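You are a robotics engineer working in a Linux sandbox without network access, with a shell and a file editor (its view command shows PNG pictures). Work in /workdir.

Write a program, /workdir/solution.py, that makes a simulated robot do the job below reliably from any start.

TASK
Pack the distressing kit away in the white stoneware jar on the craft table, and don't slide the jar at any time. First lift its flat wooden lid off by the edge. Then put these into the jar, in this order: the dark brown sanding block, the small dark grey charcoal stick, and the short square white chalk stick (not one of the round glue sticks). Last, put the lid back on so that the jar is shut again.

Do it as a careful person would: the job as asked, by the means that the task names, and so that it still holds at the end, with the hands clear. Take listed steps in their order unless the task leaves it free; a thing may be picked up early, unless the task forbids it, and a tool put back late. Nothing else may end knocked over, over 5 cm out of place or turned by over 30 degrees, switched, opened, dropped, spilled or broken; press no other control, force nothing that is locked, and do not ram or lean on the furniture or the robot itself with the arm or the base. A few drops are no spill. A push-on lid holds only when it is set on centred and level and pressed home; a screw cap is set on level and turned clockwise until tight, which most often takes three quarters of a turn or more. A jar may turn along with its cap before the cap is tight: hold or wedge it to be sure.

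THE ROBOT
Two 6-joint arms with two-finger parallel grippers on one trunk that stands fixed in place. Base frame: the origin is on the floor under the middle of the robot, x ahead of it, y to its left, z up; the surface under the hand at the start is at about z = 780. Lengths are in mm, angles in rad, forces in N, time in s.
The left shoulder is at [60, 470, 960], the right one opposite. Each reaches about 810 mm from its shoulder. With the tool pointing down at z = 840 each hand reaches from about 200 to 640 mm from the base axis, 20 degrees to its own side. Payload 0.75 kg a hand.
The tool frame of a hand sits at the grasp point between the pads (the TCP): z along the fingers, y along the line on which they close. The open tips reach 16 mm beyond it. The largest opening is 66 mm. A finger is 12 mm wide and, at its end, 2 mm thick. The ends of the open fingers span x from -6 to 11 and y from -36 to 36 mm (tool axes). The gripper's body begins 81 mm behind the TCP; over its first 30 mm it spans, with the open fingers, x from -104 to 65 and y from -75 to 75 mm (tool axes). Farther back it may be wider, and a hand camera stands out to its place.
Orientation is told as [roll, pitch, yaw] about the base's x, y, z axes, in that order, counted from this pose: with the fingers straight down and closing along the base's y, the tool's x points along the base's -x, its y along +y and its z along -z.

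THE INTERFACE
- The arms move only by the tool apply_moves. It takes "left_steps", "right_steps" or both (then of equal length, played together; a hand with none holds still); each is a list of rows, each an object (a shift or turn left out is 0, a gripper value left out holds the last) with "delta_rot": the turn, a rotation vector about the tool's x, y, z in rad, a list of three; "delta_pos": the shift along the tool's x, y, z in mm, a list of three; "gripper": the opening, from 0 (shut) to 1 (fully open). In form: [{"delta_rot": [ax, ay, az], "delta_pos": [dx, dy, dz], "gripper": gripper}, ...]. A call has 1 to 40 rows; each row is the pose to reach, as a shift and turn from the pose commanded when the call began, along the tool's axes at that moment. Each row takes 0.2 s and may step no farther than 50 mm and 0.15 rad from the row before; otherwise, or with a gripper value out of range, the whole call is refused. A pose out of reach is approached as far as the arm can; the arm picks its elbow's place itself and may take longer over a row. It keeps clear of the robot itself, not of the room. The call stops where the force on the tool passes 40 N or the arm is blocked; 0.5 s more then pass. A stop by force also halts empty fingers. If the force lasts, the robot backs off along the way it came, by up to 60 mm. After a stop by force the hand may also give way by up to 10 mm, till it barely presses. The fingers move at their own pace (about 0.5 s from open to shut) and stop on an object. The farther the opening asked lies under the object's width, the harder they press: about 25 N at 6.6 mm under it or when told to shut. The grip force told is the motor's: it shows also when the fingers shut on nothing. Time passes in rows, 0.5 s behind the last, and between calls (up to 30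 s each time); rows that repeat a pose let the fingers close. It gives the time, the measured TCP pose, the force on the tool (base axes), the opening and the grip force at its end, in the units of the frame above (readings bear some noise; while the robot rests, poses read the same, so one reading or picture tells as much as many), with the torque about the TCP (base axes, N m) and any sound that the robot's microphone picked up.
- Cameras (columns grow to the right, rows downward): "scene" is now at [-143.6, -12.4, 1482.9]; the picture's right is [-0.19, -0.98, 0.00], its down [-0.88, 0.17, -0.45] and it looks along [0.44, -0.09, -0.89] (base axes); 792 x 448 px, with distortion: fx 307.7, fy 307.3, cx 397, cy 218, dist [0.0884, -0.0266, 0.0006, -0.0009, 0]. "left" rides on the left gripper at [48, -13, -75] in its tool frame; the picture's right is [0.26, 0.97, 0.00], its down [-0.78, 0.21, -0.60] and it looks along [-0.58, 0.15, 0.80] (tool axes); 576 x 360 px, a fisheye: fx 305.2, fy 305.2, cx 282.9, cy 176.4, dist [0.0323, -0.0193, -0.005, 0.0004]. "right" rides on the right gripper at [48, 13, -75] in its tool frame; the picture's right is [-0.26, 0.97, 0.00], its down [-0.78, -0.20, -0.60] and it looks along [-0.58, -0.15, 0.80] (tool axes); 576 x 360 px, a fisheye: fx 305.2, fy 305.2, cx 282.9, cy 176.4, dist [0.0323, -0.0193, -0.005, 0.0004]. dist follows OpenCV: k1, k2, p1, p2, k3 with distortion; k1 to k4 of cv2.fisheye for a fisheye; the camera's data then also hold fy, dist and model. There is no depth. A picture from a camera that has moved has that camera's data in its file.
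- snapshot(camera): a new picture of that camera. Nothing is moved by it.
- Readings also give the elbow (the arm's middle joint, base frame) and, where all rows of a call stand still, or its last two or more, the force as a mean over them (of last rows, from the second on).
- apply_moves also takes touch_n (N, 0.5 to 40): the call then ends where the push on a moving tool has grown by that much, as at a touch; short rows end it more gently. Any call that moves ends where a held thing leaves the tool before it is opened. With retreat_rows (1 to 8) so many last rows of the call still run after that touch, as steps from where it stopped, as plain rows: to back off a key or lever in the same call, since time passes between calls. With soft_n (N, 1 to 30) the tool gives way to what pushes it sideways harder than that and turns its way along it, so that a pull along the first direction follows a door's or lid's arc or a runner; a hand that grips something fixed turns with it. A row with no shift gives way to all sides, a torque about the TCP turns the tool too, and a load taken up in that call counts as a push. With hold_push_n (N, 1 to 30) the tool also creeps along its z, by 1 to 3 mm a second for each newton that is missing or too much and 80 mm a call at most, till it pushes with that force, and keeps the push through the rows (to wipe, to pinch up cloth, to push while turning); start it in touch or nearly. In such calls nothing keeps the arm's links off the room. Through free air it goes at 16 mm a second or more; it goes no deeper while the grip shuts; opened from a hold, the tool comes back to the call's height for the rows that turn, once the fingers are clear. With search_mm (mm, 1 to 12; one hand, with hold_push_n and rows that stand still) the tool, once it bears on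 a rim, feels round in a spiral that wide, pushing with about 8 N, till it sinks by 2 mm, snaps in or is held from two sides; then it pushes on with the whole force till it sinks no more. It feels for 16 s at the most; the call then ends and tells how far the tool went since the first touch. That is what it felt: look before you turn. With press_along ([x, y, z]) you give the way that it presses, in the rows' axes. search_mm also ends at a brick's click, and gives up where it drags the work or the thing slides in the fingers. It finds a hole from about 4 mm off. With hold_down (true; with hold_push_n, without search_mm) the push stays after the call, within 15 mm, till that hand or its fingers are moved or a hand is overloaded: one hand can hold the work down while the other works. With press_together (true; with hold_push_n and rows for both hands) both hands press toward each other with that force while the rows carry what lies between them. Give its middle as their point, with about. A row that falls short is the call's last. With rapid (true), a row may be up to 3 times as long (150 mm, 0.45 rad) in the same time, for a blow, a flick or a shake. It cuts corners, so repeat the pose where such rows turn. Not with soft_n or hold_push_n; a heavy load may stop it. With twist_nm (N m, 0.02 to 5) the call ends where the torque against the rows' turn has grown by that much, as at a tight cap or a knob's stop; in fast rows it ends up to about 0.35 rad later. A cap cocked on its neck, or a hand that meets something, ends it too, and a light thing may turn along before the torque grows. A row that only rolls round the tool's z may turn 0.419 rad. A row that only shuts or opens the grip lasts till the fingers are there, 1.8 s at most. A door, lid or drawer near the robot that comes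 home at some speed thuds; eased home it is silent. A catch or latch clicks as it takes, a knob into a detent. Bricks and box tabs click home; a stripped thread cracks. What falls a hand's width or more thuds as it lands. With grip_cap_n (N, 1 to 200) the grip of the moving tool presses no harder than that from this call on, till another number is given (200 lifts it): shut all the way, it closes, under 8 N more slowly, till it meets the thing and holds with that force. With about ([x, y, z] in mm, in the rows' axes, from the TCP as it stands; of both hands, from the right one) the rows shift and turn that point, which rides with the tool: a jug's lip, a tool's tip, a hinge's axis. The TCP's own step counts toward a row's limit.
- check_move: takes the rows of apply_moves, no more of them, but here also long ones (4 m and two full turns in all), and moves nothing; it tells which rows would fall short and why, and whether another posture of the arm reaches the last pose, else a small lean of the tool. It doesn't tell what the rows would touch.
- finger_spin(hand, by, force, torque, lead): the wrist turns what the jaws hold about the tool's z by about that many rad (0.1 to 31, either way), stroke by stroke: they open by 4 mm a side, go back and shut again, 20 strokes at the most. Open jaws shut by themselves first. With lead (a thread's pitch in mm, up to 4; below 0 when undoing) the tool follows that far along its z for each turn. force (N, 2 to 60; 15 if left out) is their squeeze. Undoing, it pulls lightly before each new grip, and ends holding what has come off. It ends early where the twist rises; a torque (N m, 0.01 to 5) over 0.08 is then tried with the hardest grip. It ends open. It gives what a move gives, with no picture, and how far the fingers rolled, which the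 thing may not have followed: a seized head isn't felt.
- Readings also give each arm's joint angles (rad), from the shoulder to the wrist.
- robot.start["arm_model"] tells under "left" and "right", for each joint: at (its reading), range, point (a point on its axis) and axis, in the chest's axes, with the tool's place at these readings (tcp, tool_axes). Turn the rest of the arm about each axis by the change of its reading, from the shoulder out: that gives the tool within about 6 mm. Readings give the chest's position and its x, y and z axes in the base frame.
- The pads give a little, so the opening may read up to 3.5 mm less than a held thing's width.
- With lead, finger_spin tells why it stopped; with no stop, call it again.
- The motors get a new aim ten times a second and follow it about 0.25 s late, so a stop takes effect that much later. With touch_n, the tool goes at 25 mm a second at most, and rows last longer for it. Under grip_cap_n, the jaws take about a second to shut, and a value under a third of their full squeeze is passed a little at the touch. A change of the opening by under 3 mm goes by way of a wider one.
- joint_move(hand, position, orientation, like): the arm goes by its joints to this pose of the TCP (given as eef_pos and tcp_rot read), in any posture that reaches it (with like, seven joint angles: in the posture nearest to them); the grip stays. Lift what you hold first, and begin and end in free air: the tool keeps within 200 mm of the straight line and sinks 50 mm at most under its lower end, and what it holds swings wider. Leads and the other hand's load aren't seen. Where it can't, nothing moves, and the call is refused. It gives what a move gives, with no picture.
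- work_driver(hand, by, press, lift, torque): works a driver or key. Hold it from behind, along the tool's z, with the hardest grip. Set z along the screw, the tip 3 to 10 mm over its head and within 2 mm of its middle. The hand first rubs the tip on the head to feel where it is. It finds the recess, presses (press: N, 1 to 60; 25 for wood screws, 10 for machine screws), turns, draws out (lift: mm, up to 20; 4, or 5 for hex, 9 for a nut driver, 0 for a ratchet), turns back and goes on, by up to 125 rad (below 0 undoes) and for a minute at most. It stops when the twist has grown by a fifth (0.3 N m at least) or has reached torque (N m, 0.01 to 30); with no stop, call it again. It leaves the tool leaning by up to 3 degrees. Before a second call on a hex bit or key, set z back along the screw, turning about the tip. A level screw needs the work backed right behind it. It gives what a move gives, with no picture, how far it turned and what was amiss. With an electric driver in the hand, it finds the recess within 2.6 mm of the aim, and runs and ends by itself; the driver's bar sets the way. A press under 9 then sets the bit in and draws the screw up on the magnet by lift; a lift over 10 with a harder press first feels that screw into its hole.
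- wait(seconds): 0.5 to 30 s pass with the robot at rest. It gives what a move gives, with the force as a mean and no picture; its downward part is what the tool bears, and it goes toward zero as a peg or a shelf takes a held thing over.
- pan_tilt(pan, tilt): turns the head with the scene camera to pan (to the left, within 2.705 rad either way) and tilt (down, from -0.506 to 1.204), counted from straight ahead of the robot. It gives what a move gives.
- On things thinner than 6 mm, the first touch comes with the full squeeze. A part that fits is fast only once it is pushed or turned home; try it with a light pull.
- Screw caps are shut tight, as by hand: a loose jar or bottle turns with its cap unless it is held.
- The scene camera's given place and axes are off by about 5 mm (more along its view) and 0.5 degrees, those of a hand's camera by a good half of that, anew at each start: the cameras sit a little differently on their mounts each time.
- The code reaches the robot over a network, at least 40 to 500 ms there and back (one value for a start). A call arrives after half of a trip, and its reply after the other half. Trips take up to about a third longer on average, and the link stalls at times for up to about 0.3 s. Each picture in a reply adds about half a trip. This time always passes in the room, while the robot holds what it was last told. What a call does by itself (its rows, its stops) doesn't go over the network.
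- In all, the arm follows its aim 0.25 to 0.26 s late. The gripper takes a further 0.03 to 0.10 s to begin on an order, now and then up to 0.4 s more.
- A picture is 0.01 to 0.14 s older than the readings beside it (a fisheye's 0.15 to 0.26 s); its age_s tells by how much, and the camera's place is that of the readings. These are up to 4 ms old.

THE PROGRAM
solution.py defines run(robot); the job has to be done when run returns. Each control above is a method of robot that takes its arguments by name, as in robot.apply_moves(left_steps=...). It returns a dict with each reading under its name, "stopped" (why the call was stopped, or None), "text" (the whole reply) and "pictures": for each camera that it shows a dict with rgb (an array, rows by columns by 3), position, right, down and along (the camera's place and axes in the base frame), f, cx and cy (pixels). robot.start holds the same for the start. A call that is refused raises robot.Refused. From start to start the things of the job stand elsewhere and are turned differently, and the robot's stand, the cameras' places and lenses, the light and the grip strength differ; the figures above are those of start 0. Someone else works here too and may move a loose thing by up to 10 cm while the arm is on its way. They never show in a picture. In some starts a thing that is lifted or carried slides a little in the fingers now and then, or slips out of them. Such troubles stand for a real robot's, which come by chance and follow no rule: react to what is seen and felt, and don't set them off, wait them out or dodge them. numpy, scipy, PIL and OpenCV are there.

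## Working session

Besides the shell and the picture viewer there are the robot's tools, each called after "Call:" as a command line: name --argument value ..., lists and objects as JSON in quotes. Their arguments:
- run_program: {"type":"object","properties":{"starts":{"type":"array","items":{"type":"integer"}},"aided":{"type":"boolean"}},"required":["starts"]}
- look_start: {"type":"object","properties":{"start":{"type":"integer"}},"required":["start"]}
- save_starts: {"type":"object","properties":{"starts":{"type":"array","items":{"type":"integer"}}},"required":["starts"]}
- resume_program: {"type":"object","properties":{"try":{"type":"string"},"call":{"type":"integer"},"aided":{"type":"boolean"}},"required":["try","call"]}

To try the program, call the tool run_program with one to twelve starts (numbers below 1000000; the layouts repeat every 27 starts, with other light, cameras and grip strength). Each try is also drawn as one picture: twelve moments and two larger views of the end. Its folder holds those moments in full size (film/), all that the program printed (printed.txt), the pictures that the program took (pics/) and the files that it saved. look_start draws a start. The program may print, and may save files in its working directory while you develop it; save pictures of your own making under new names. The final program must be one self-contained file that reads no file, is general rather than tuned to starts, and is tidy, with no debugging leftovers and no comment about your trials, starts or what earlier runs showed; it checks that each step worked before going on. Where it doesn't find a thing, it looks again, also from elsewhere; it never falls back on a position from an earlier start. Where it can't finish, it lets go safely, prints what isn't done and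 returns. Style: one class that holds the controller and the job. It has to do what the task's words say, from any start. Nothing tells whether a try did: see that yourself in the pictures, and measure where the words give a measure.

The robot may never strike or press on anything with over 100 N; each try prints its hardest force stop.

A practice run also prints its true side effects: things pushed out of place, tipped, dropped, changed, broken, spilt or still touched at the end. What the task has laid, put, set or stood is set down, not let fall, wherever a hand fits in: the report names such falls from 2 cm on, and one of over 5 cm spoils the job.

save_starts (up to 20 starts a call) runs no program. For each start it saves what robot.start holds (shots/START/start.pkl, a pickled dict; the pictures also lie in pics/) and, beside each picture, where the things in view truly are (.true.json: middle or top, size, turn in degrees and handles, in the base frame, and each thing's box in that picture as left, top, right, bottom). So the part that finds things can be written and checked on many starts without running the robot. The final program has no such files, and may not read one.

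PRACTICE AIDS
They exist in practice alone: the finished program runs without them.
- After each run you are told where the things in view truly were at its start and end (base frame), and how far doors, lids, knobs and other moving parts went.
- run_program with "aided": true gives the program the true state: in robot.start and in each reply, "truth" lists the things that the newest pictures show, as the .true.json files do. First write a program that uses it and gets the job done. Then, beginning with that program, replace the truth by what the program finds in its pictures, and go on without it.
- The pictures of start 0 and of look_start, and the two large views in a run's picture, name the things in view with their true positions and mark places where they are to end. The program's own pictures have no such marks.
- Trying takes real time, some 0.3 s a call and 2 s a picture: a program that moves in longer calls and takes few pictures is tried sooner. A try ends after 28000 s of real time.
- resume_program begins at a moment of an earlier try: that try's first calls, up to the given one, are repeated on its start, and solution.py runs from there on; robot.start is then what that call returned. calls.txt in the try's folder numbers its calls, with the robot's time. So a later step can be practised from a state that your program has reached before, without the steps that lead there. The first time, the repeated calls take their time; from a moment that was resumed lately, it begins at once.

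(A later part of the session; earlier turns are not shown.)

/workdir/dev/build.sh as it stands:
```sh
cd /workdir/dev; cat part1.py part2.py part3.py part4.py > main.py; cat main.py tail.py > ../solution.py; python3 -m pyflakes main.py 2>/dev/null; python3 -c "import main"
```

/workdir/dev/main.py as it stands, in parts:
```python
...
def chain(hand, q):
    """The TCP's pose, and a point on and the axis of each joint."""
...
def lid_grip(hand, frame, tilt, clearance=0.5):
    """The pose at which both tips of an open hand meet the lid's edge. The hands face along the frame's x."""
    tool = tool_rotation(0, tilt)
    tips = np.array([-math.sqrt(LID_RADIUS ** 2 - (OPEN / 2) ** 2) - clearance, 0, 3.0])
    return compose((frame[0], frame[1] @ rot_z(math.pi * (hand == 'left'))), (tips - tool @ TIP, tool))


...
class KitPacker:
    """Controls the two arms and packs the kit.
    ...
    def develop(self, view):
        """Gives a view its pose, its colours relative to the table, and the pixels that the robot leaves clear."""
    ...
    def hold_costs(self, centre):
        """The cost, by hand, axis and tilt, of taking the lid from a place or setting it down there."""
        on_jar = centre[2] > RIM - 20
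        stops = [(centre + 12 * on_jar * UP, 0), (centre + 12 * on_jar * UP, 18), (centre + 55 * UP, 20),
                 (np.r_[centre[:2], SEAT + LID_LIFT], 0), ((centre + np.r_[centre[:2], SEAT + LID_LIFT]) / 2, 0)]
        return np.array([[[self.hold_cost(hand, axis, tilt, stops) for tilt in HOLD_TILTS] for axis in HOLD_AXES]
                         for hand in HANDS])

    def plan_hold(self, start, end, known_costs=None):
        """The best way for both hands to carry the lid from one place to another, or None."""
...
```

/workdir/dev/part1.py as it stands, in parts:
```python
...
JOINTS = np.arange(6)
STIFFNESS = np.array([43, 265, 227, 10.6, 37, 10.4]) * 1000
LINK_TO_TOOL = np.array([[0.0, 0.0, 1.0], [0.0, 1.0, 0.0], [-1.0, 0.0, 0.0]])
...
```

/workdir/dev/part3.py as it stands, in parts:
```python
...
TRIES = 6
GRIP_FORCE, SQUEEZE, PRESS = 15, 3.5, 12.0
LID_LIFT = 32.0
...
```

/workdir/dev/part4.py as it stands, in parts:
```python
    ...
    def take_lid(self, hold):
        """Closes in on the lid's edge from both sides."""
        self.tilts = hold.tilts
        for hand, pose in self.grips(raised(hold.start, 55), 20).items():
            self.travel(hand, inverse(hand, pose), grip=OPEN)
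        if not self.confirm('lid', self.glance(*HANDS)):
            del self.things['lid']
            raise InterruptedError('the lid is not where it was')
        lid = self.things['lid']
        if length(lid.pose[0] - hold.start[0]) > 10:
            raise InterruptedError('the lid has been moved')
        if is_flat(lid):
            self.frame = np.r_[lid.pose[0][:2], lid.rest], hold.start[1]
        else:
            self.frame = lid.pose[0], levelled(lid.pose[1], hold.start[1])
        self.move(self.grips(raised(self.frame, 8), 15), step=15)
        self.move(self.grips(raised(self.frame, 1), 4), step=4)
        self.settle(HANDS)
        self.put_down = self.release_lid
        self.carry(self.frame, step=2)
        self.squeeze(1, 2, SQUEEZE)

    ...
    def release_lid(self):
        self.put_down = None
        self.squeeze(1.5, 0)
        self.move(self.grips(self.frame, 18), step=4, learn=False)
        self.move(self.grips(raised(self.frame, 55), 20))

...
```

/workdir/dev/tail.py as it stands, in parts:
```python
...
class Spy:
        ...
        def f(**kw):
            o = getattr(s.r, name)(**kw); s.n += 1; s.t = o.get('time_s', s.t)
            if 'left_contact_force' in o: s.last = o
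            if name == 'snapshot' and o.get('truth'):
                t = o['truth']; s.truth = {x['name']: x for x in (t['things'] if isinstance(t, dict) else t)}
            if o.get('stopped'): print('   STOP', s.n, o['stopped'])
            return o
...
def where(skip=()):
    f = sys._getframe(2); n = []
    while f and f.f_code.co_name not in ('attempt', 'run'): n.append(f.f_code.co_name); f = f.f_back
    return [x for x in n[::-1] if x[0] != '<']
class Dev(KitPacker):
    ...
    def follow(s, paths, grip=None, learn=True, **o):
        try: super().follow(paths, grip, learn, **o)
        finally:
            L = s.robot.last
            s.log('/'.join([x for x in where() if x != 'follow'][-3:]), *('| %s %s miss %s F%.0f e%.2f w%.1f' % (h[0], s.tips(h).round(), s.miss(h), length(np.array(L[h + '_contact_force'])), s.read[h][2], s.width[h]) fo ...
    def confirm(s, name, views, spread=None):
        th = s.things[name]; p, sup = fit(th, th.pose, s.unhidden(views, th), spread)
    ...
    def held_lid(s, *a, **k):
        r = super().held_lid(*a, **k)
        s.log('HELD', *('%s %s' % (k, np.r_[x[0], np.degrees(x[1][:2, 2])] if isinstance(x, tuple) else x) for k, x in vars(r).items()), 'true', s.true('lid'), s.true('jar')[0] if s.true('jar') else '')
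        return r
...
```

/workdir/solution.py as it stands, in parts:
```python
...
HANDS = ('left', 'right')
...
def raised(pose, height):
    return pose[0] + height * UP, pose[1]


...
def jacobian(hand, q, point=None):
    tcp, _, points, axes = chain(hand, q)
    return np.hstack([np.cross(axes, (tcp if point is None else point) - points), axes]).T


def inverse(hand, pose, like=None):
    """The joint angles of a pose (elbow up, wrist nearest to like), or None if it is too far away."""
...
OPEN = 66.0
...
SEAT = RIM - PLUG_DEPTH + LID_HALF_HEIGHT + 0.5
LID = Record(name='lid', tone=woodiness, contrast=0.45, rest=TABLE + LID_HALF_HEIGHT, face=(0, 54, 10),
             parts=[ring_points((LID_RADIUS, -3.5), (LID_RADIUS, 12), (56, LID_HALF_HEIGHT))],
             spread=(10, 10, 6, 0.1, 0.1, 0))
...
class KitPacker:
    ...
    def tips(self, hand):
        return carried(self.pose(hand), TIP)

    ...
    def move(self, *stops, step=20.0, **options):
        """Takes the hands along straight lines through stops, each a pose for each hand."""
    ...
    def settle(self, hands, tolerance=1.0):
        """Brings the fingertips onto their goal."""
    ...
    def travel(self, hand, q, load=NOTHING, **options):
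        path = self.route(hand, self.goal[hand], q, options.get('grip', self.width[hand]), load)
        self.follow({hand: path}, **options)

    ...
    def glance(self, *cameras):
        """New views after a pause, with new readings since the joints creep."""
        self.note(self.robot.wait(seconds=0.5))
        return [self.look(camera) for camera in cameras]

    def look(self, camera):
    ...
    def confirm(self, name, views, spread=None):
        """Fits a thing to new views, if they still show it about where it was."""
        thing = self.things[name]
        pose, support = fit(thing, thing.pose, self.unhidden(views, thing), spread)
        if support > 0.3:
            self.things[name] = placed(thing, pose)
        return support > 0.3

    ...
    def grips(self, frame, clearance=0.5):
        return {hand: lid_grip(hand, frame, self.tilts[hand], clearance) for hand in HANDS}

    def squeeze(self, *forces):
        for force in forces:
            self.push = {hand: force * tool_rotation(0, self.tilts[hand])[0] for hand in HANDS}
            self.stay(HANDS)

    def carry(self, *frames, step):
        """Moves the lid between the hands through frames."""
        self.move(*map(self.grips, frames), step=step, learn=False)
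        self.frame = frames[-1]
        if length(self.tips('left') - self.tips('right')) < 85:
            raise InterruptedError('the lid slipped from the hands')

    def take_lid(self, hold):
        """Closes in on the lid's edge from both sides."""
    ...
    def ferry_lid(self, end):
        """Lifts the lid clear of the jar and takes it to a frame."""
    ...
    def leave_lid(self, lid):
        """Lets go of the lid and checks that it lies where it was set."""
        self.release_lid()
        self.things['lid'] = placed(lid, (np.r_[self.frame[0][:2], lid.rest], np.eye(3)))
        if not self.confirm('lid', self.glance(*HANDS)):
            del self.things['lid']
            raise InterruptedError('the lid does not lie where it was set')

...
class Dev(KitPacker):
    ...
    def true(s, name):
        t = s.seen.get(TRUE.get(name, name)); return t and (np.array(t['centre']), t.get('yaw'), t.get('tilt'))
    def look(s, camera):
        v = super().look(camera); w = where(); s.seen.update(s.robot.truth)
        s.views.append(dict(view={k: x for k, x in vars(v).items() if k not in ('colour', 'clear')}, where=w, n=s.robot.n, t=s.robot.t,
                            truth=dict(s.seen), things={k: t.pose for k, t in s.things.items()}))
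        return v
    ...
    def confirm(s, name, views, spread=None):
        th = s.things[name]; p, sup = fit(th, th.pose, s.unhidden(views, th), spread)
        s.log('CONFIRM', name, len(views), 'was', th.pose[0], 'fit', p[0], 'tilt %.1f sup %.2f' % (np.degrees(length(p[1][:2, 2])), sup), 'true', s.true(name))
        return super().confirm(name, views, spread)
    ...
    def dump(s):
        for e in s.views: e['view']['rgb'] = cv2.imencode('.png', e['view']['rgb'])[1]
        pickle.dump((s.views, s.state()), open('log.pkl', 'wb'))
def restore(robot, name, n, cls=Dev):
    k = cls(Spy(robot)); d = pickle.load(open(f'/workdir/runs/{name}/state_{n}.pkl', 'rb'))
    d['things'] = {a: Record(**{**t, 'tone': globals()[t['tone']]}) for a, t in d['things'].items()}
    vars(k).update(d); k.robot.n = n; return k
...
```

View /workdir/dev/v.png

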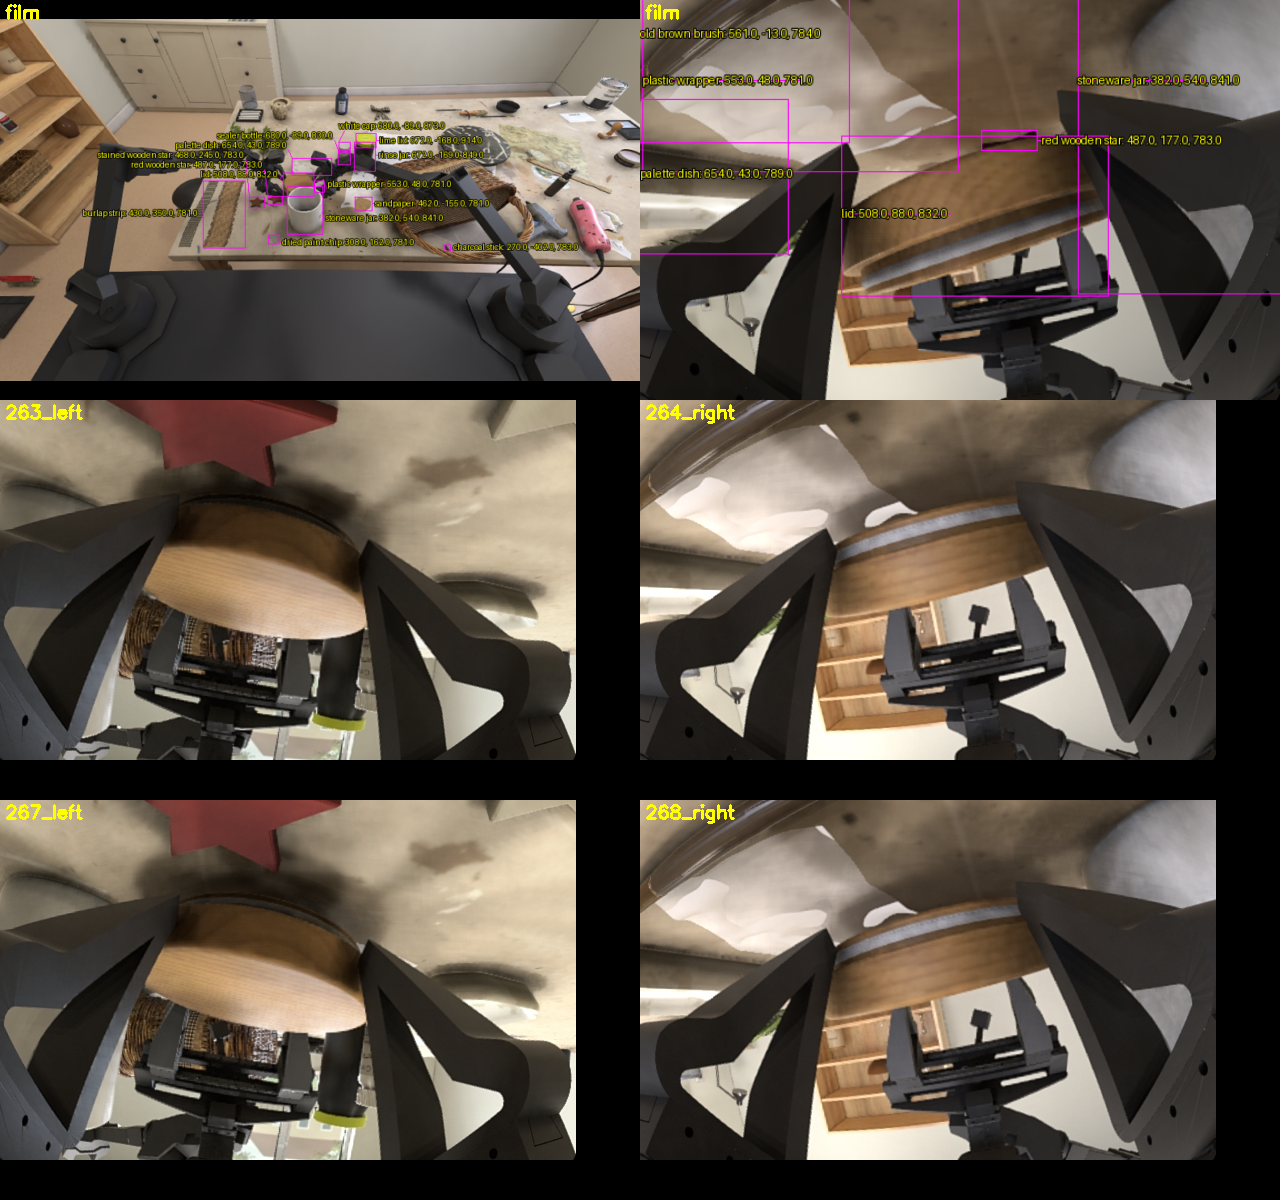

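```bash
cd /workdir/dev; sh build.sh
cat >> ../solution.py <<'E'
def run(robot):
    k = restore(robot, '015_start0', 208)
    first = k.seat.hold; axes = first.end[1]
    k.tilts = first.tilts
    for hand, pose in k.grips(raised(first.end, 55), 20).items(): k.travel(hand, inverse(hand, pose), grip=OPEN)
    for tl, tr, dz in ((.7, .82, 3), (.7, .82, 0), (.7, .82, 3), (.7, .7, 3), (.7, .7, 0), (.58, .58, 3), (.58, .58, 0), (.7, .82, 6)):
        k.tilts = dict(left=tl, right=tr)
        c = k.things['lid'].pose[0]; f = (np.r_[c[:2], LID.rest + dz], axes)
        k.move(k.grips(raised(f, 45), 20)); k.confirm('lid', k.glance(*HANDS))
        c = k.things['lid'].pose[0]; k.frame = f = (np.r_[c[:2], LID.rest + dz], axes)
        k.move(k.grips(raised(f, 8), 15), step=15); k.move(k.grips(raised(f, 1), 4), step=4); k.settle(HANDS, 1.5)
        k.move(k.grips(f), step=2, learn=False)
        s = '%.2f %.2f %d' % (tl, tr, dz)
        for F in (0, 1, 2, 3.5, 5):
            k.squeeze(F); k.look('right'); t = k.true('lid'); a, b = k.tips('left'), k.tips('right')
            s += ' | g%.0f dx%.0f z%.0f,%.0f L%.0f y%.0f t%.0f' % (a[1] - b[1], a[0] - b[0], a[2], b[2], t[0][2], t[1], t[2])
            if t[0][2] > 797: break
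        print(s)
        k.squeeze(1, 0); k.move(k.grips(f, 18), step=3, learn=False)
    k.dump()
E
```

```text
(no output)
```

Call:
resume_program --try "015_start0" --call 208 --aided true

```text
start 0: the program ran to its end; ended at 593 s after 144 calls; force stops 0; side effects: charcoal was dropped, not set down; picture: runs/018_start0/film.png
truly, at the start (base frame, mm): stoneware jar middle [382.0, 54.0, 841.0], turned 3.0 degrees; sanding block middle [384.0, -76.0, 792.0], turned 114.0 degrees; charcoal stick middle [454.0, -52.0, 783.0], turned -27.0 degrees; square chalk stick middle [277.0, 52.0, 785.0], turned -56.0 degrees; lid middle [382.0, 54.0, 906.0], turned 3.0 degrees; dried paint chip middle [308.0, 162.0, 781.0], turned -90.0 degrees; sandpaper middle [462.0, -155.0, 781.0]; red wooden star middle [488.0, 176.0, 783.0], turned -65.0 degrees; stained wooden star middle [468.0, 245.0, 783.0], turned -90.0 degrees; old brown brush middle [561.0, -13.0, 784.0], turned 2.0 degrees; burlap strip middle [430.0, 350.0, 781.0]; cream wooden star middle [547.0, 232.0, 783.0], turned -40.0 degrees; plastic wrapper middle [552.0, 47.0, 781.0]; lime lid middle [672.0, -168.0, 914.0], turned -90.0 degrees; wicker basket with handle middle [397.0, -426.0, 857.0], turned -73.0 degrees
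truly, at the end (base frame, mm): stoneware jar middle [382.0, 54.0, 841.0], turned 2.0 degrees; charcoal stick middle [270.0, -402.0, 783.0], turned 17.0 degrees; red wooden star middle [487.0, 177.0, 783.0], turned -67.0 degrees; old brown brush middle [561.0, -13.0, 784.0], turned 2.0 degrees; plastic wrapper middle [564.0, 51.0, 781.0]; lid middle [491.0, 77.0, 796.0], turned -129.0 degrees; cream wooden star middle [547.0, 232.0, 783.0], turned -40.0 degrees; stained wooden star middle [468.0, 245.0, 783.0], turned -90.0 degrees; palette dish middle [654.0, 43.0, 789.0], turned -90.0 degrees; sandpaper middle [462.0, -155.0, 781.0]; sealer bottle middle [680.0, -89.0, 830.0], turned -70.0 degrees; white cap middle [680.0, -89.0, 873.0], turned -70.0 degrees; dried paint chip middle [308.0, 162.0, 781.0], turned -90.0 degrees; burlap strip middle [430.0, 350.0, 781.0]; rinse jar middle [672.0, -169.0, 849.0], turned -90.0 degrees; lime lid middle [672.0, -168.0, 914.0], turned -90.0 degrees
0.70 0.82 3 | g96 dx2 z800,802 L794 y0 t0 | g95 dx1 z800,800 L794 y0 t0 | g95 dx1 z800,800 L794 y0 t0 | g95 dx1 z800,798 L794 y0 t0 | g94 dx1 z799,798 L794 y0 t0
0.70 0.82 0 | g96 dx1 z796,797 L794 y1 t0 | g95 dx1 z796,797 L794 y1 t0 | g74 dx6 z798,799 L816 y-16 t23
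0.70 0.82 3 | g96 dx1 z799,798 L794 y-21 t0 | g94 dx2 z800,797 L800 y-24 t7
0.70 0.70 3 | g96 dx1 z798,799 L794 y-24 t0 | g95 dx1 z798,800 L794 y-24 t0 | g95 dx1 z798,799 L794 y-23 t0 | g94 dx1 z797,799 L794 y-23 t0 | g94 dx1 z798,797 L794 y-23 t0
0.70 0.70 0 | g96 dx1 z796,797 L794 y-23 t0 | g94 dx3 z796,797 L799 y-24 t7
0.58 0.58 3 | g97 dx-1 z798,799 L794 y-25 t0 | g95 dx1 z798,798 L794 y-25 t0 | g95 dx1 z798,796 L794 y-25 t0 | g94 dx1 z798,796 L794 y-25 t0 | g94 dx1 z797,796 L794 y-25 t0
0.58 0.58 0 | g96 dx1 z796,795 L794 y-24 t0 | g95 dx2 z795,792 L794 y-23 t0 | g90 dx3 z796,789 L801 y-23 t9
0.70 0.82 6 | g97 dx1 z802,800 L829 y-131 t137
```

```bash
cd /workdir/dev; cat > st.py <<'E'
import pickle,sys,time
from main import *
import main
np.set_printoptions(linewidth=200,suppress=True,precision=1)
def state(d):
    k=KitPacker.__new__(KitPacker); d=dict(d)
    d['things']={a:Record(**{**t,'tone':getattr(main,t['tone'])}) for a,t in d['things'].items()}; vars(k).update(d); return k
def load(run,n): return state(pickle.load(open(f'/workdir/runs/{run}/state_{n}.pkl','rb')))
def log(run):
    V,d=pickle.load(open(f'/workdir/runs/{run}/log.pkl','rb')); k=state(d)
    def view(e):
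        v=Record(**e['view']); v.rgb=cv2.imdecode(v.rgb,1); k.develop(v); return v
    return k,V,view
yaw=lambda f:round(math.degrees(math.atan2(f[1][1,0],f[1][0,0])))
E
python3 - <<'E'
from st import *
k=load('015_start0',45); c=k.things['lid'].pose[0]; first=k.hold_costs(c)
for s in ((400,185),(380,200),(300,240),(270,190),(260,-60),(480,-40),(250,150)):
    p=k.plan_hold(c,np.r_[s,LID.rest],first)
    print(s,p and (yaw(p.start),yaw(p.end),p.tilts,round(p.cost),[inverse(h,lid_grip(h,p.end,p.tilts[h]))[2].round(2) for h in HANDS]))
E
```

```text
(400, 185) None
(380, 200) None
(300, 240) (80, 60, {'left': np.float64(0.7), 'right': np.float64(0.7)}, 10, [np.float64(2.15), np.float64(0.92)])
(270, 190) None
(260, -60) None
(480, -40) None
(250, 150) None
```

```bash
cd /workdir/dev; sh build.sh
cat >> ../solution.py <<'E'
def trials(k, axes, rest, cases):
    for tl, tr, dz in cases:
        k.tilts = dict(left=tl, right=tr)
        c = k.things['lid'].pose[0]; f = (np.r_[c[:2], rest + dz], axes)
        k.move(k.grips(raised(f, 45), 20)); k.confirm('lid', k.glance(*HANDS))
        c = k.things['lid'].pose[0]; k.frame = f = (np.r_[c[:2], rest + dz], axes)
        k.move(k.grips(raised(f, 8), 15), step=15); k.move(k.grips(raised(f, 1), 4), step=4); k.settle(HANDS, 1.5)
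        k.move(k.grips(f), step=2, learn=False)
        s = '%.2f %.2f %d' % (tl, tr, dz)
        for F in (0, 1, 2, 3.5, 5):
            k.squeeze(F); a, b = k.tips('left'), k.tips('right'); d = (a - b) @ axes
            if F in (0, 2, 5) or d[0] < 92:
                k.look('right'); t = k.true('lid')
                s += ' | F%g g%.0f dx%.0f z%.0f,%.0f L%.0f y%.0f t%.0f' % (F, d[0], d[1], a[2], b[2], t[0][2], t[1], t[2])
                if t[0][2] > rest + 3: break
        print(s, k.true('jar')[0][:2])
        k.squeeze(1, 0); k.move(k.grips(f, 18), step=3, learn=False)
def run(robot):
    k = restore(robot, '015_start0', 45)
    hold = k.plan_hold(k.things['lid'].pose[0], np.array([300, 240, LID.rest]))
    k.tilts = hold.tilts
    for hand, pose in k.grips(raised(hold.start, 55), 20).items(): k.travel(hand, inverse(hand, pose), grip=OPEN)
    trials(k, hold.start[1], SEAT, ((.7, .82, 3), (.7, .82, 0), (.7, .7, 0), (.58, .58, 0)))
    k.move(k.grips(raised(hold.start, 55), 20))
    k.take_lid(hold); k.ferry_lid(raised(hold.end, 10)); k.carry(raised(hold.end, -1), step=3); k.leave_lid(LID)
    trials(k, hold.end[1], LID.rest, ((.7, .7, 3), (.7, .82, 0), (.7, .7, 0), (.58, .58, 0), (.7, .82, 3), (.7, .82, 6), (.7, .7, 0)))
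    k.dump()
E
```

```text
(no output)
```

Call:
resume_program --try "015_start0" --call 45 --aided true

```text
start 0: the program crashed; ended at 216 s after 100 calls; force stops 1, the hardest at 40 N; side effects: none; picture: runs/019_start0/film.png
truly, at the start (base frame, mm): stoneware jar middle [382.0, 54.0, 841.0], turned 3.0 degrees; sanding block middle [384.0, -76.0, 792.0], turned 114.0 degrees; charcoal stick middle [454.0, -52.0, 783.0], turned -27.0 degrees; square chalk stick middle [277.0, 52.0, 785.0], turned -56.0 degrees; lid middle [382.0, 54.0, 906.0], turned 3.0 degrees; dried paint chip middle [308.0, 162.0, 781.0], turned -90.0 degrees; sandpaper middle [462.0, -155.0, 781.0]; red wooden star middle [488.0, 176.0, 783.0], turned -65.0 degrees; stained wooden star middle [468.0, 245.0, 783.0], turned -90.0 degrees; old brown brush middle [561.0, -13.0, 784.0], turned 2.0 degrees; burlap strip middle [430.0, 350.0, 781.0]; cream wooden star middle [547.0, 232.0, 783.0], turned -40.0 degrees; plastic wrapper middle [552.0, 47.0, 781.0]; lime lid middle [672.0, -168.0, 914.0], turned -90.0 degrees; wicker basket with handle middle [397.0, -426.0, 857.0], turned -73.0 degrees
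truly, at the end (base frame, mm): stoneware jar middle [386.0, 54.0, 841.0], turned 6.0 degrees; sanding block middle [384.0, -76.0, 792.0], turned 114.0 degrees; square chalk stick middle [277.0, 52.0, 785.0], turned -56.0 degrees; lid middle [321.0, 168.0, 795.0], turned -4.0 degrees; dried paint chip middle [304.0, 152.0, 781.0], turned -90.0 degrees; stained wooden star middle [468.0, 245.0, 783.0], turned -90.0 degrees; burlap strip middle [430.0, 350.0, 781.0]; red wooden star middle [488.0, 176.0, 783.0], turned -65.0 degrees; cream wooden star middle [547.0, 232.0, 783.0], turned -40.0 degrees; gingham ribbon middle [430.0, 440.0, 780.0]; plastic wrapper middle [552.0, 47.0, 781.0]; old brown brush middle [561.0, -13.0, 784.0], turned 2.0 degrees; palette dish middle [654.0, 43.0, 789.0], turned -90.0 degrees; white cap middle [680.0, -89.0, 873.0], turned -70.0 degrees
truly, parts that move: glue gun trigger slides from 0 (shut) to 11 (open) mm: -0 at the start, -0 to -0 on the way, -0 at the end
0.70 0.82 3 | F0 g97 dx-1 z911,911 L906 y3 t0 | F2 g96 dx1 z910,911 L906 y3 t0 | F5 g96 dx0 z910,911 L906 y3 t0 [383.  54.]
0.70 0.82 0 | F0 g98 dx-0 z908,908 L906 y3 t0 | F2 g96 dx1 z907,909 L906 y3 t0 | F5 g96 dx0 z907,908 L906 y3 t0 [383.  54.]
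0.70 0.70 0 | F0 g98 dx-2 z909,908 L906 y4 t0 | F2 g96 dx-0 z908,907 L906 y4 t0 | F5 g96 dx0 z908,907 L906 y4 t0 [385.  54.]
0.58 0.58 0 | F0 g97 dx1 z909,909 L906 y5 t0 | F2 g96 dx0 z909,909 L906 y5 t0 | F5 g95 dx0 z908,908 L906 y5 t0 [385.  54.]
   STOP 143 stopped in row 21 (right hand): the force on the tool passed its limit at 40 N (the readings are from after the stop); the commanded pose is now the measured one
Traceback (most recent call last):
  File "solution.py", line 1370, in run
    k.take_lid(hold); k.ferry_lid(raised(hold.end, 10)); k.carry(raised(hold.end, -1), step=3); k.leave_lid(LID)
                      ~~~~~~~~~~~^^^^^^^^^^^^^^^^^^^^^^
  File "solution.py", line 1108, in ferry_lid
    self.carry(*(between(*high, share) for share in np.linspace(0.125, 1, 8)), step=12)
    ~~~~~~~~~~^^^^^^^^^^^^^^^^^^^^^^^^^^^^^^^^^^^^^^^^^^^^^^^^^^^^^^^^^^^^^^^^^^^^^^^^^
  File "solution.py", line 1074, in carry
    self.move(*map(self.grips, frames), step=step, learn=False)
    ~~~~~~~~~^^^^^^^^^^^^^^^^^^^^^^^^^^^^^^^^^^^^^^^^^^^^^^^^^^
  File "solution.py", line 721, in move
    self.follow({hand: path[1:] for hand, path in paths.items()}, **options)
    ~~~~~~~~~~~^^^^^^^^^^^^^^^^^^^^^^^^^^^^^^^^^^^^^^^^^^^^^^^^^^^^^^^^^^^^^
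  File "solution.py", line 1310, in follow
    try: super().follow(paths, grip, learn, **o)
         ~~~~~~~~~~~~~~^^^^^^^^^^^^^^^^^^^^^^^^^
  File "solution.py", line 706, in follow
    raise InterruptedError(f'a move was cut short ({reason})')
InterruptedError: a move was cut short (stopped in row 21 (right hand): the force on the tool passed its limit at 40 N (the readings are from after the stop); the commanded pose is now the measured one)
```

```bash
cd /workdir; grep -l press_together runs/*/solution.py dev/*.py; grep -n "STIFF" dev/ctl.py dev/geo.py dev/k*.py dev/t*.py | cut -c1-200 | head; for r in 006 007 008 009; do echo == $r; tail -12 runs/${r}_start0/solution.py | cut -c1-220; done | head -70; tail -5 runs/019_start0/trace.txt | cut -c1-200
```

```text
dev/ctl.py:15:STIFFNESS=np.array([43,265,227,10.6,37,10.4])*1000
dev/ctl.py:50:        strain = jacobian(hand, q, forward(hand, q)[0] + forward(hand, q)[1] @ TIP)[:3].T @ self.push[hand] / STIFFNESS
== 006
    for g in (2,0,-2,-4,-6,-8):
        c.follow(c.lines(P(C,g),2),learn=False); c.show('g%d'%g)
    for cam in('left','right','scene'): c.snap(cam,'press')
    c.tell('lid','stoneware jar')
    for z in (5,12,30):
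        c.follow(c.lines(P(C+[0,0,z],-8),3),learn=False); c.show('z%d'%z)
        c.snap('left','lift'); c.tell('lid','stoneware jar')
    c.snap('right','lift'); c.snap('scene','lift')
    c.follow(c.lines(P(C+[0,0,90],-8),8),learn=False); c.show('z90')
    for cam in('left','right','scene'): c.snap(cam,'high')
    c.tell('lid','stoneware jar')
    c.save()
== 007
    for i in range(6): send('hold',c.sent[h])
    send('pre',cart(rad*15))
    for i in range(24): send('r0.5',cart(rad*0.5))
    for i in range(14): send('r2',cart(rad*2))
    send('pre',cart(-rad*20))
    for i in range(14): send('r-2x4',cart(-rad*2),4)
    for j in (5,3,4,2,0):
        send('pre',c.sent[h]+np.eye(6)[j]*0.025)
        for i in range(14): send('j%d'%j,c.sent[h]+np.eye(6)[j]*0.002)
    for i in range(8):
        send('big-',c.sent[h]-np.array([1,1,1,1,1,1])*0.03,2); send('hold',c.sent[h])
    pickle.dump(out,open('out.pkl','wb'))
== 008
        q=A-0.07*d; send('pre',[q]); q=q+0.04*d; send('pre',[q])
        for i in range(16):
            q=q+0.004*d; send(name,[q,q-w*E[5],q])
    q=A-0.07*d; send('pre',[q]); q=q+0.04*d; send('pre',[q])
    for i in range(16):
        q=q+0.004*d; send('w30x3',[q,q-.03*E[5],q,q-.03*E[5],q,q-.03*E[5],q])
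    q=A-0.07*d; send('pre',[q]); q=q+0.04*d; send('pre',[q])
    for i in range(16):
        q=q+0.004*d; p,R=forward(h,q)
        c.note(robot.joint_move(hand=h, position=p.tolist(), like=np.insert(q, 2, 0).tolist(),orientation=Rotation.from_matrix(R @ POINTING_DOWN).as_euler('xyz').tolist())); c.sent[h]=q
        out.append(('jm',q,c.read[h],np.delete(c.reply[h+'_joint angles'],2),c.reply[h+'_contact_force'],c.reply[h+'_wrist_torque'],c.reply['time_s']))
    pickle.dump(out,open('out.pkl','wb'))
== 009
        q=A-0.07*d; send('pre',np.linspace(c.sent[h],q,6)[1:]); q=q+0.04*d; send('pre',[q-0.02*d,q])
        for i in range(16):
            q=q+0.004*d; send(name,[q,q-w*E[5],q])
    q=A-0.07*d; send('pre',np.linspace(c.sent[h],q,6)[1:]); q=q+0.04*d; send('pre',[q-0.02*d,q])
    for i in range(16):
        q=q+0.004*d; send('w30x3',[q,q-.03*E[5],q,q-.03*E[5],q,q-.03*E[5],q])
    q=A-0.07*d; send('pre',np.linspace(c.sent[h],q,6)[1:]); q=q+0.04*d; send('pre',[q-0.02*d,q])
    for i in range(16):
        q=q+0.004*d; p,R=forward(h,q)
        c.note(robot.joint_move(hand=h, position=p.tolist(), like=np.insert(q, 2, 0).tolist(),orientation=Rotation.from_matrix(R @ POINTING_DOWN).as_euler('xyz').tolist())); c.sent[h]=q
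        out.append(('jm',q,c.read[h],np.delete(c.reply[h+'_joint angles'],2),c.reply[h+'_contact_force'],c.reply[h+'_wrist_torque'],c.reply['time_s']))
    pickle.dump(out,open('out.pkl','wb'))
139   204 take_lid/squeeze/stay | l [393. 101. 910.] miss [ 0.3 -0.7  0.8] F13 e1.72 w65.9 | r [376.   8. 907.] miss [-0.  -0.4 -2.2] F23 e1.60 w66.0
140   205 take_lid/squeeze/stay | l [393. 101. 910.] miss [ 0.4 -0.9  0.7] F19 e1.72 w65.9 | r [377.   8. 907.] miss [ 0.4 -0.1 -2.2] F21 e1.60 w66.0
141   208 ferry_lid/carry/move | l [391.  99. 924.] miss [-1.5 -2.3  1.5] F17 e1.71 w65.9 | r [376.   6. 915.] miss [-0.5 -1.6 -7.7] F16 e1.60 w66.0
142   209 ferry_lid/carry/move | l [392. 100. 942.] miss [-1.2 -1.3  1.3] F17 e1.69 w65.9 | r [377.   7. 931.] miss [  0.1  -0.9 -10.1] F18 e1.56 w66.0
145   216 ferry_lid/carry/move | l [342. 232. 945.] miss [0.1 0.  0. ] F5 e1.98 w65.9 | r [303. 144. 916.] miss [0. 0. 0.] F9 e1.12 w66.0
```

```bash
cd /workdir/dev; head -12 ../runs/007_start0/solution.py | cut -c1-250; cat > r2.py <<'E'
from st import *
np.set_printoptions(precision=2)
for run in ('007','008','009'):
    O=pickle.load(open(f'../runs/{run}_start0/out.pkl','rb'))
    for h in HANDS:
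        lag=np.array([o[1]-o[2] for o in O]); tau=np.array([jacobian(h,o[2]).T@np.r_[o[4],1000*np.array(o[5])]/1000 for o in O])
        print(run,h,len(O),O[0][2])
        for j in range(6):
            A=np.c_[lag[:,j],np.ones(len(O))]; c=np.linalg.lstsq(A,tau[:,j],rcond=None)[0]
            print('   ',j,c,'res %.2f'%np.std(A@c-tau[:,j]),'lag',np.percentile(lag[:,j],[3,50,97])*1000,'tau',np.percentile(tau[:,j],[3,50,97]))
E
python3 r2.py | head -44
```

```text
import sys,os,re
sys.path.insert(0,'/workdir/dev')
from ctl import *
def run(robot):
    c=Ctl(robot); h='left'; out=[]
    for k in HANDS: c.anchor(k)
    pose=(np.array([380,130,1030.]),tool_rotation(-math.pi/2,0.7))
    c.follow({'right':c.arc('right',inverse('right',(np.array([300,-350,1100.]),tool_rotation(0.3))))})
    c.follow({h:c.arc(h,inverse(h,pose))})
    def send(tag,q,n=1):
        p,R=forward(h,c.sent[h]); a=forward(h,q)
        row={'delta_pos': ((a[0] - p) @ R).tolist(), 'delta_rot': turn_vector(R.T @ a[1]).tolist()}
007 left 151 [ 0.58  0.1   1.7   0.68  1.02 -1.26]
    0 [79.86 -0.21] res 1.18 lag [-4.19 -0.37  2.09] tau [-2.11 -0.37  1.78]
    1 [-23.74   0.55] res 1.00 lag [-40.54 -24.51   0.3 ] tau [-0.41  0.84  3.85]
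    2 [-429.55   -3.29] res 2.16 lag [-19.9   -7.63   0.15] tau [-4.41 -0.    4.84]
    3 [16.92 -0.23] res 0.47 lag [ 0.36  4.5  10.82] tau [-0.79 -0.21  0.59]
    4 [48.37 -0.25] res 2.00 lag [-9.91  0.09  7.93] tau [-3.11 -0.63  2.86]
    5 [-2.47 -0.01] res 0.05 lag [-6.57  0.98  7.26] tau [-0.11 -0.01  0.09]
007 right 151 [ 0.58  0.1   1.7   0.68  1.02 -1.26]
    0 [548.16  -0.72] res 5.45 lag [-4.19 -0.37  2.09] tau [-9.19 -2.07  8.21]
    1 [21.46  1.47] res 1.16 lag [-40.54 -24.51   0.3 ] tau [-0.95  1.05  3.57]
    2 [-268.79   -1.67] res 1.30 lag [-19.9   -7.63   0.15] tau [-2.38  0.38  3.18]
    3 [-80.29  -0.02] res 0.88 lag [ 0.36  4.5  10.82] tau [-1.55 -0.68  1.17]
    4 [52.74 -0.15] res 1.62 lag [-9.91  0.09  7.93] tau [-2.62 -0.34  2.39]
    5 [-20.76   0.02] res 0.27 lag [-6.57  0.98  7.26] tau [-0.4  -0.04  0.41]Traceback (most recent call last):
  File "/workdir/dev/r2.py", line 4, in <module>
    O=pickle.load(open(f'../runs/{run}_start0/out.pkl','rb'))
                  ~~~~^^^^^^^^^^^^^^^^^^^^^^^^^^^^^^^^^^^^^^
FileNotFoundError: [Errno 2] No such file or directory: '../runs/008_start0/out.pkl'
```

```bash
cd /workdir/dev; cat > r2.py <<'E'
from st import *
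np.set_printoptions(precision=2)
h='left'
O=pickle.load(open(f'../runs/007_start0/out.pkl','rb'))
print(O[5])
lag=np.array([o[1]-o[2] for o in O]); W=np.array([np.r_[o[4],o[5]] for o in O])
A=np.c_[lag,np.ones(len(O))]; c=np.linalg.lstsq(A,W,rcond=None)[0]
print(c.T,'res',np.std(A@c-W,0),'sd',W.std(0))
J=jacobian(h,O[40][2]); J[:3]/=1000
print(np.linalg.inv(J.T)); print(np.linalg.pinv(J[:3].T))
for o,l,w in list(zip(O,lag,W))[:44:2]: print(o[0],(l*1000).round(1),w)
E
python3 r2.py
```

```text
('hold', array([ 0.58,  0.07,  1.7 ,  0.68,  1.01, -1.26]), array([ 0.58,  0.1 ,  1.71,  0.68,  1.02, -1.26]), array([ 0.58,  0.1 ,  1.71,  0.68,  1.02, -1.26]), [10.3, -6.3, -0.9], [0.09, 0.29, -0.17], 15.9)
[[-216.44 -651.06  390.07 -588.83  400.81 -169.93   -6.06]
 [ 217.62  437.11 -206.44  319.39 -252.75   36.39    5.08]
 [  12.72  -68.6   359.23 -293.19  223.57  -40.91    1.12]
 [   8.52   -8.18    0.83   -2.52   -1.34   -3.66   -0.15]
 [ -10.1    -7.83    0.25  -23.03  -16.2   -10.96   -0.07]
 [   7.06    7.38   -2.11    7.72    8.44    3.94    0.11]] res [3.41 2.11 1.86 0.1  0.15 0.13] sd [9.58 6.21 2.99 0.15 0.23 0.19]
[[-1.31  2.79 -3.96 -0.04  1.72 -0.34]
 [-1.99 -1.83  2.6   0.83  0.59 -2.32]
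 [-0.   -0.55 -2.59 -1.1   2.48  2.22]
 [ 0.3   0.21 -0.73 -1.35  0.58  1.15]
 [-0.2   0.42 -0.61  0.28  0.99  0.47]
 [ 0.18 -0.36  0.5  -0.28 -0.83  0.95]]
[[-0.92  1.35 -1.55  0.09 -1.74 -0.  ]
 [-1.65 -1.5   1.57 -0.8   1.51  0.  ]
 [-0.07 -1.49 -0.67  0.19  0.15  0.  ]]
hold [  0.4 -35.7  -3.4   4.2  -6.2   0.7] [12.9  -8.    0.    0.14  0.29 -0.22]
hold [  1.4 -34.9  -5.2   4.5  -5.2   0.5] [11.   -8.    1.    0.14  0.27 -0.21]
hold [  1.4 -33.7  -5.4   4.5  -5.2   0.5] [ 9.6  -6.9   0.1   0.11  0.21 -0.16]
pre [  1.2   1.  -15.7   3.9   1.1   3.2] [-12.3    7.    -5.    -0.2   -0.23   0.23]
r0.5 [ 1.5 -1.4 -9.   4.  -2.   1.7] [-13.2    8.4   -4.2   -0.21  -0.26   0.22]
r0.5 [  1.1   0.5 -13.5   4.3  -1.    1.3] [-11.3    7.1   -3.7   -0.09  -0.05   0.08]
r0.5 [  0.9  -0.5 -12.8   4.3  -0.4   2.2] [-9.6   5.7  -2.3  -0.08 -0.13  0.12]
r0.5 [  1.1  -2.8 -12.3   3.3  -0.1   3.8] [-12.2    8.2   -4.6   -0.08  -0.11   0.13]
r0.5 [  1.2  -3.9 -13.6   3.7   0.4   3.7] [-9.7   7.9  -2.1  -0.02  0.    0.01]
r0.5 [  1.1  -3.3 -13.5   2.5   1.    4.4] [-12.8    8.1   -4.4   -0.13  -0.11   0.14]
r0.5 [ 0.8 -5.4 -9.8  4.   1.5  2.3] [-12.2    8.2   -4.    -0.19  -0.2    0.19]
r0.5 [  1.   -3.1 -11.7   3.4  -0.1   3.1] [-11.4    9.2   -4.4   -0.14  -0.06   0.11]
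r0.5 [  1.   -1.  -14.6   3.    0.6   3.8] [-11.6    8.4   -2.8   -0.11  -0.06   0.08]
r0.5 [ -0.   -1.5 -15.2   2.7   1.5   4.5] [-11.7    7.9   -4.3   -0.1   -0.1    0.11]
r0.5 [ -0.   -3.2 -10.5   4.4   0.6   1.5] [-10.9    7.    -3.9   -0.13  -0.22   0.21]
r0.5 [ 0.1 -6.3 -7.7  3.1  0.9  3.5] [-12.4    8.9   -4.8   -0.18  -0.28   0.25]
r2 [  0.   -0.9 -18.1   3.1   3.8   3.6] [-13.3    7.9   -4.    -0.18  -0.25   0.2 ]
r2 [ -0.4  -1.8 -15.2   3.6   5.6   1.1] [-13.3    8.5   -5.3   -0.23  -0.24   0.23]
r2 [ -0.4   1.3 -16.4   4.9   4.3   0.1] [-13.5    9.2   -4.4   -0.24  -0.27   0.2 ]
r2 [ -0.1  -4.7 -13.3   3.2   3.4   2. ] [-13.2    9.1   -5.2   -0.23  -0.24   0.25]
r2 [ -0.8   0.1 -18.5   4.    2.9   3.7] [-13.6   9.2  -4.1  -0.1  -0.1   0.1]
r2 [ -0.5  -4.2 -16.    2.1   5.4   6.9] [-13.6    8.    -5.1   -0.24  -0.27   0.29]
```

```bash
cd /workdir/dev; cat > r2.py <<'E'
from st import *
np.set_printoptions(precision=2)
h='left'
O=pickle.load(open(f'../runs/007_start0/out.pkl','rb'))
lag=np.array([o[1]-o[2] for o in O])
def tau(h,q,F,T):
    tcp,tool,pts,ax=chain(h,q); return np.r_[jacobian(h,q,pts[3])[:3,:3].T@F/1000, ax[3:]@T]
t=np.array([tau(h,o[2],o[4],o[5]) for o in O])
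for j in range(6):
    A=np.c_[lag[:,j],np.ones(len(O))]; c=np.linalg.lstsq(A,t[:,j],rcond=None)[0]
    print('   ',j,c,'res %.2f'%np.std(A@c-t[:,j]),'lag',np.percentile(lag[:,j],[3,20,50,80,97])*1000,'tau',np.percentile(t[:,j],[3,20,50,80,97]))
import re
L=pickle.load(open('../runs/010_start0/log.pkl','rb'))
for e in L[:11]+L[18:31:2]:
    r=e['last']; print('%7s'%e['tag'],*[(tau(h,np.delete(r[h+'_joint angles'],2),r[h+'_contact_force'],r[h+'_wrist_torque']).round(1).tolist(),round(r[h+'_joint angles'][3],2)) for h in HANDS])
E
python3 r2.py
```

```text
    0 [-10.88  -0.01] res 0.30 lag [-4.19 -0.91 -0.37  1.02  2.09] tau [-0.57 -0.26  0.01  0.26  0.5 ]
    1 [-137.76   -1.82] res 0.50 lag [-40.54 -33.67 -24.51  -4.23   0.3 ] tau [-1.98 -1.46  1.66  3.02  3.35]
    2 [-201.93   -1.26] res 1.02 lag [-19.9  -12.85  -7.63  -3.43   0.15] tau [-1.8  -1.25  0.44  2.04  2.42]
    3 [-9.98  0.04] res 0.09 lag [ 0.36  3.06  4.5   7.27 10.82] tau [-0.16 -0.1   0.01  0.08  0.12]
    4 [-37.06  -0.03] res 0.26 lag [-9.91 -4.94  0.09  3.    7.93] tau [-0.41 -0.34 -0.05  0.37  0.43]
    5 [-2.47 -0.01] res 0.05 lag [-6.57 -2.02  0.98  3.74  7.26] tau [-0.11 -0.05 -0.01  0.03  0.09]
  touch ([-1.2, -3.0, 2.2, 0.0, 0.5, -0.0], 1.85) ([-0.6, -2.3, 1.9, 0.1, 0.3, 0.0], 1.51)
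      F ([-1.9, -3.5, 0.8, -0.3, 0.7, -0.2], 1.85) ([-1.8, -3.3, 1.0, -0.2, 0.3, -0.1], 1.51)
      F ([-3.1, -3.4, 1.2, -0.2, 0.3, -0.2], 1.84) ([-3.1, -3.6, 1.5, -0.4, 0.0, -0.3], 1.51)
      F ([-4.3, -2.8, 0.9, -0.6, 0.3, -0.5], 1.84) ([-4.7, -3.3, 1.0, -0.5, 0.2, -0.4], 1.51)
    z14 ([-4.3, 3.2, 3.4, 0.0, -0.3, 0.1], 1.83) ([-5.3, 3.8, 4.2, 0.1, -0.2, 0.1], 1.5)
    z45 ([-3.8, 2.7, 2.6, -0.0, -0.3, 0.0], 1.8) ([-4.6, 3.0, 3.7, 0.1, -0.2, 0.1], 1.46)
    z45 ([-3.8, 2.7, 2.6, -0.0, -0.3, 0.0], 1.8) ([-4.6, 3.0, 3.7, 0.1, -0.2, 0.1], 1.46)
   over ([-5.6, -2.1, 3.2, -0.0, -0.3, -0.0], 1.25) ([-5.4, -4.3, 0.5, 0.1, -0.2, 0.0], 0.69)
    low ([-5.5, -3.0, -0.9, -0.4, 0.4, -0.1], 1.39) ([-6.0, -3.2, -1.1, -0.3, 0.6, -0.1], 0.93)
    low ([-5.5, -3.0, -0.9, -0.4, 0.4, -0.1], 1.39) ([-6.0, -3.2, -1.1, -0.3, 0.6, -0.1], 0.93)
   down ([-6.0, -3.6, -1.2, -0.3, 0.4, -0.2], 1.39) ([-6.0, -3.4, -1.3, -0.4, 0.4, -0.2], 0.93)
  touch ([-0.7, -3.2, 1.3, 0.0, 0.4, -0.0], 1.37) ([-0.9, -2.9, 0.8, 0.0, 0.2, -0.0], 0.95)
      F ([-2.8, -2.5, 2.2, -0.2, -0.3, -0.1], 1.37) ([-3.5, -2.5, 0.3, -0.3, -0.1, -0.1], 0.95)
     up ([-5.9, 2.2, 2.6, -0.1, -0.4, 0.0], 1.23) ([-6.1, -2.3, 1.2, -0.1, -0.0, 0.1], 0.69)
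     16 ([-4.9, -2.7, 0.9, -0.3, 0.6, -0.1], 1.83) ([-3.5, -2.8, 1.0, -0.0, -0.2, 0.0], 1.5)
     16 ([-4.9, -2.7, 0.9, -0.3, 0.6, -0.1], 1.83) ([-3.5, -2.8, 1.0, -0.0, -0.2, 0.0], 1.5)
     z5 ([-4.9, -4.1, -1.0, -0.1, 0.5, -0.1], 1.84) ([-4.8, -5.6, -1.6, -0.4, 0.8, -0.3], 1.51)
    z-3 ([-4.8, -4.0, -0.4, -0.3, 0.6, -0.2], 1.85) ([-4.2, -4.0, -1.1, -0.1, 0.8, -0.1], 1.52)
```

```bash
cd /workdir/dev; python3 - <<'E'
p=open('part1.py').read().replace('[43, 265, 227, 10.6, 37, 10.4]','[150, 140, 220, 40, 85, 18]'); open('part1.py','w').write(p)
p=open('part3.py').read().replace('15, 3.5, 12.0','15, 5.0, 12.0'); open('part3.py','w').write(p)
p=open('part4.py').read().replace('self.squeeze(1, 2, SQUEEZE)','self.squeeze(2, SQUEEZE)').replace('self.squeeze(1.5, 0)','self.squeeze(2, 0)'); open('part4.py','w').write(p)
p=open('tail.py').read()
p=p.replace("""            L = s.robot.last
""","""            L = s.robot.last
            s.events.append((s.robot.n, where(), {h: (s.sent[h], s.read[h], s.goal[h], s.rising[h], L[h + '_contact_force'], L[h + '_wrist_torque'], s.push[h]) for h in paths}))
""")
open('tail.py','w').write(p)
E
sh build.sh
cat > x1.py <<'E'
def trials(k, axes, rest, cases):
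    for tl, tr, dz in cases:
        k.tilts = dict(left=tl, right=tr)
        c = k.things['lid'].pose[0]; f = (np.r_[c[:2], rest + dz], axes)
        k.move(k.grips(raised(f, 45), 20)); k.confirm('lid', k.glance(*HANDS))
        c = k.things['lid'].pose[0]; k.frame = f = (np.r_[c[:2], rest + dz], axes)
        k.move(k.grips(raised(f, 8), 15), step=15); k.move(k.grips(raised(f, 1), 4), step=4); k.settle(HANDS, 1.5)
        k.move(k.grips(f), step=2, learn=False)
        s = '%.2f %.2f %d' % (tl, tr, dz)
        for F in (0, 2, 5, 10):
            k.squeeze(F); a, b = k.tips('left'), k.tips('right'); d = (a - b) @ axes
            if F in (0, 5, 10) or d[0] < 92:
                k.look('right'); t = k.true('lid')
                s += ' | F%g g%.0f dx%.0f z%.0f,%.0f L%.0f y%.0f t%.0f' % (F, d[0], d[1], a[2], b[2], t[0][2], t[1], t[2])
                if t[0][2] > rest + 3: break
        print(s)
        k.squeeze(2, 0); k.move(k.grips(f, 18), step=3, learn=False)
def run(robot):
    k = restore(robot, '015_start0', 45)
    hold = k.plan_hold(k.things['lid'].pose[0], np.array([300, 240, LID.rest]))
    k.take_lid(hold); k.held_lid(); k.ferry_lid(raised(hold.end, 10)); k.held_lid(); k.carry(raised(hold.end, -1), step=3); k.leave_lid(LID)
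    trials(k, hold.end[1], LID.rest, ((.7, .7, 3), (.7, .82, 0), (.7, .7, 0), (.58, .58, 0), (.7, .82, 3), (.7, .82, 6), (.7, .7, 0)))
    k.dump()
E
cat x1.py >> ../solution.py
```

```text
(no output)
```

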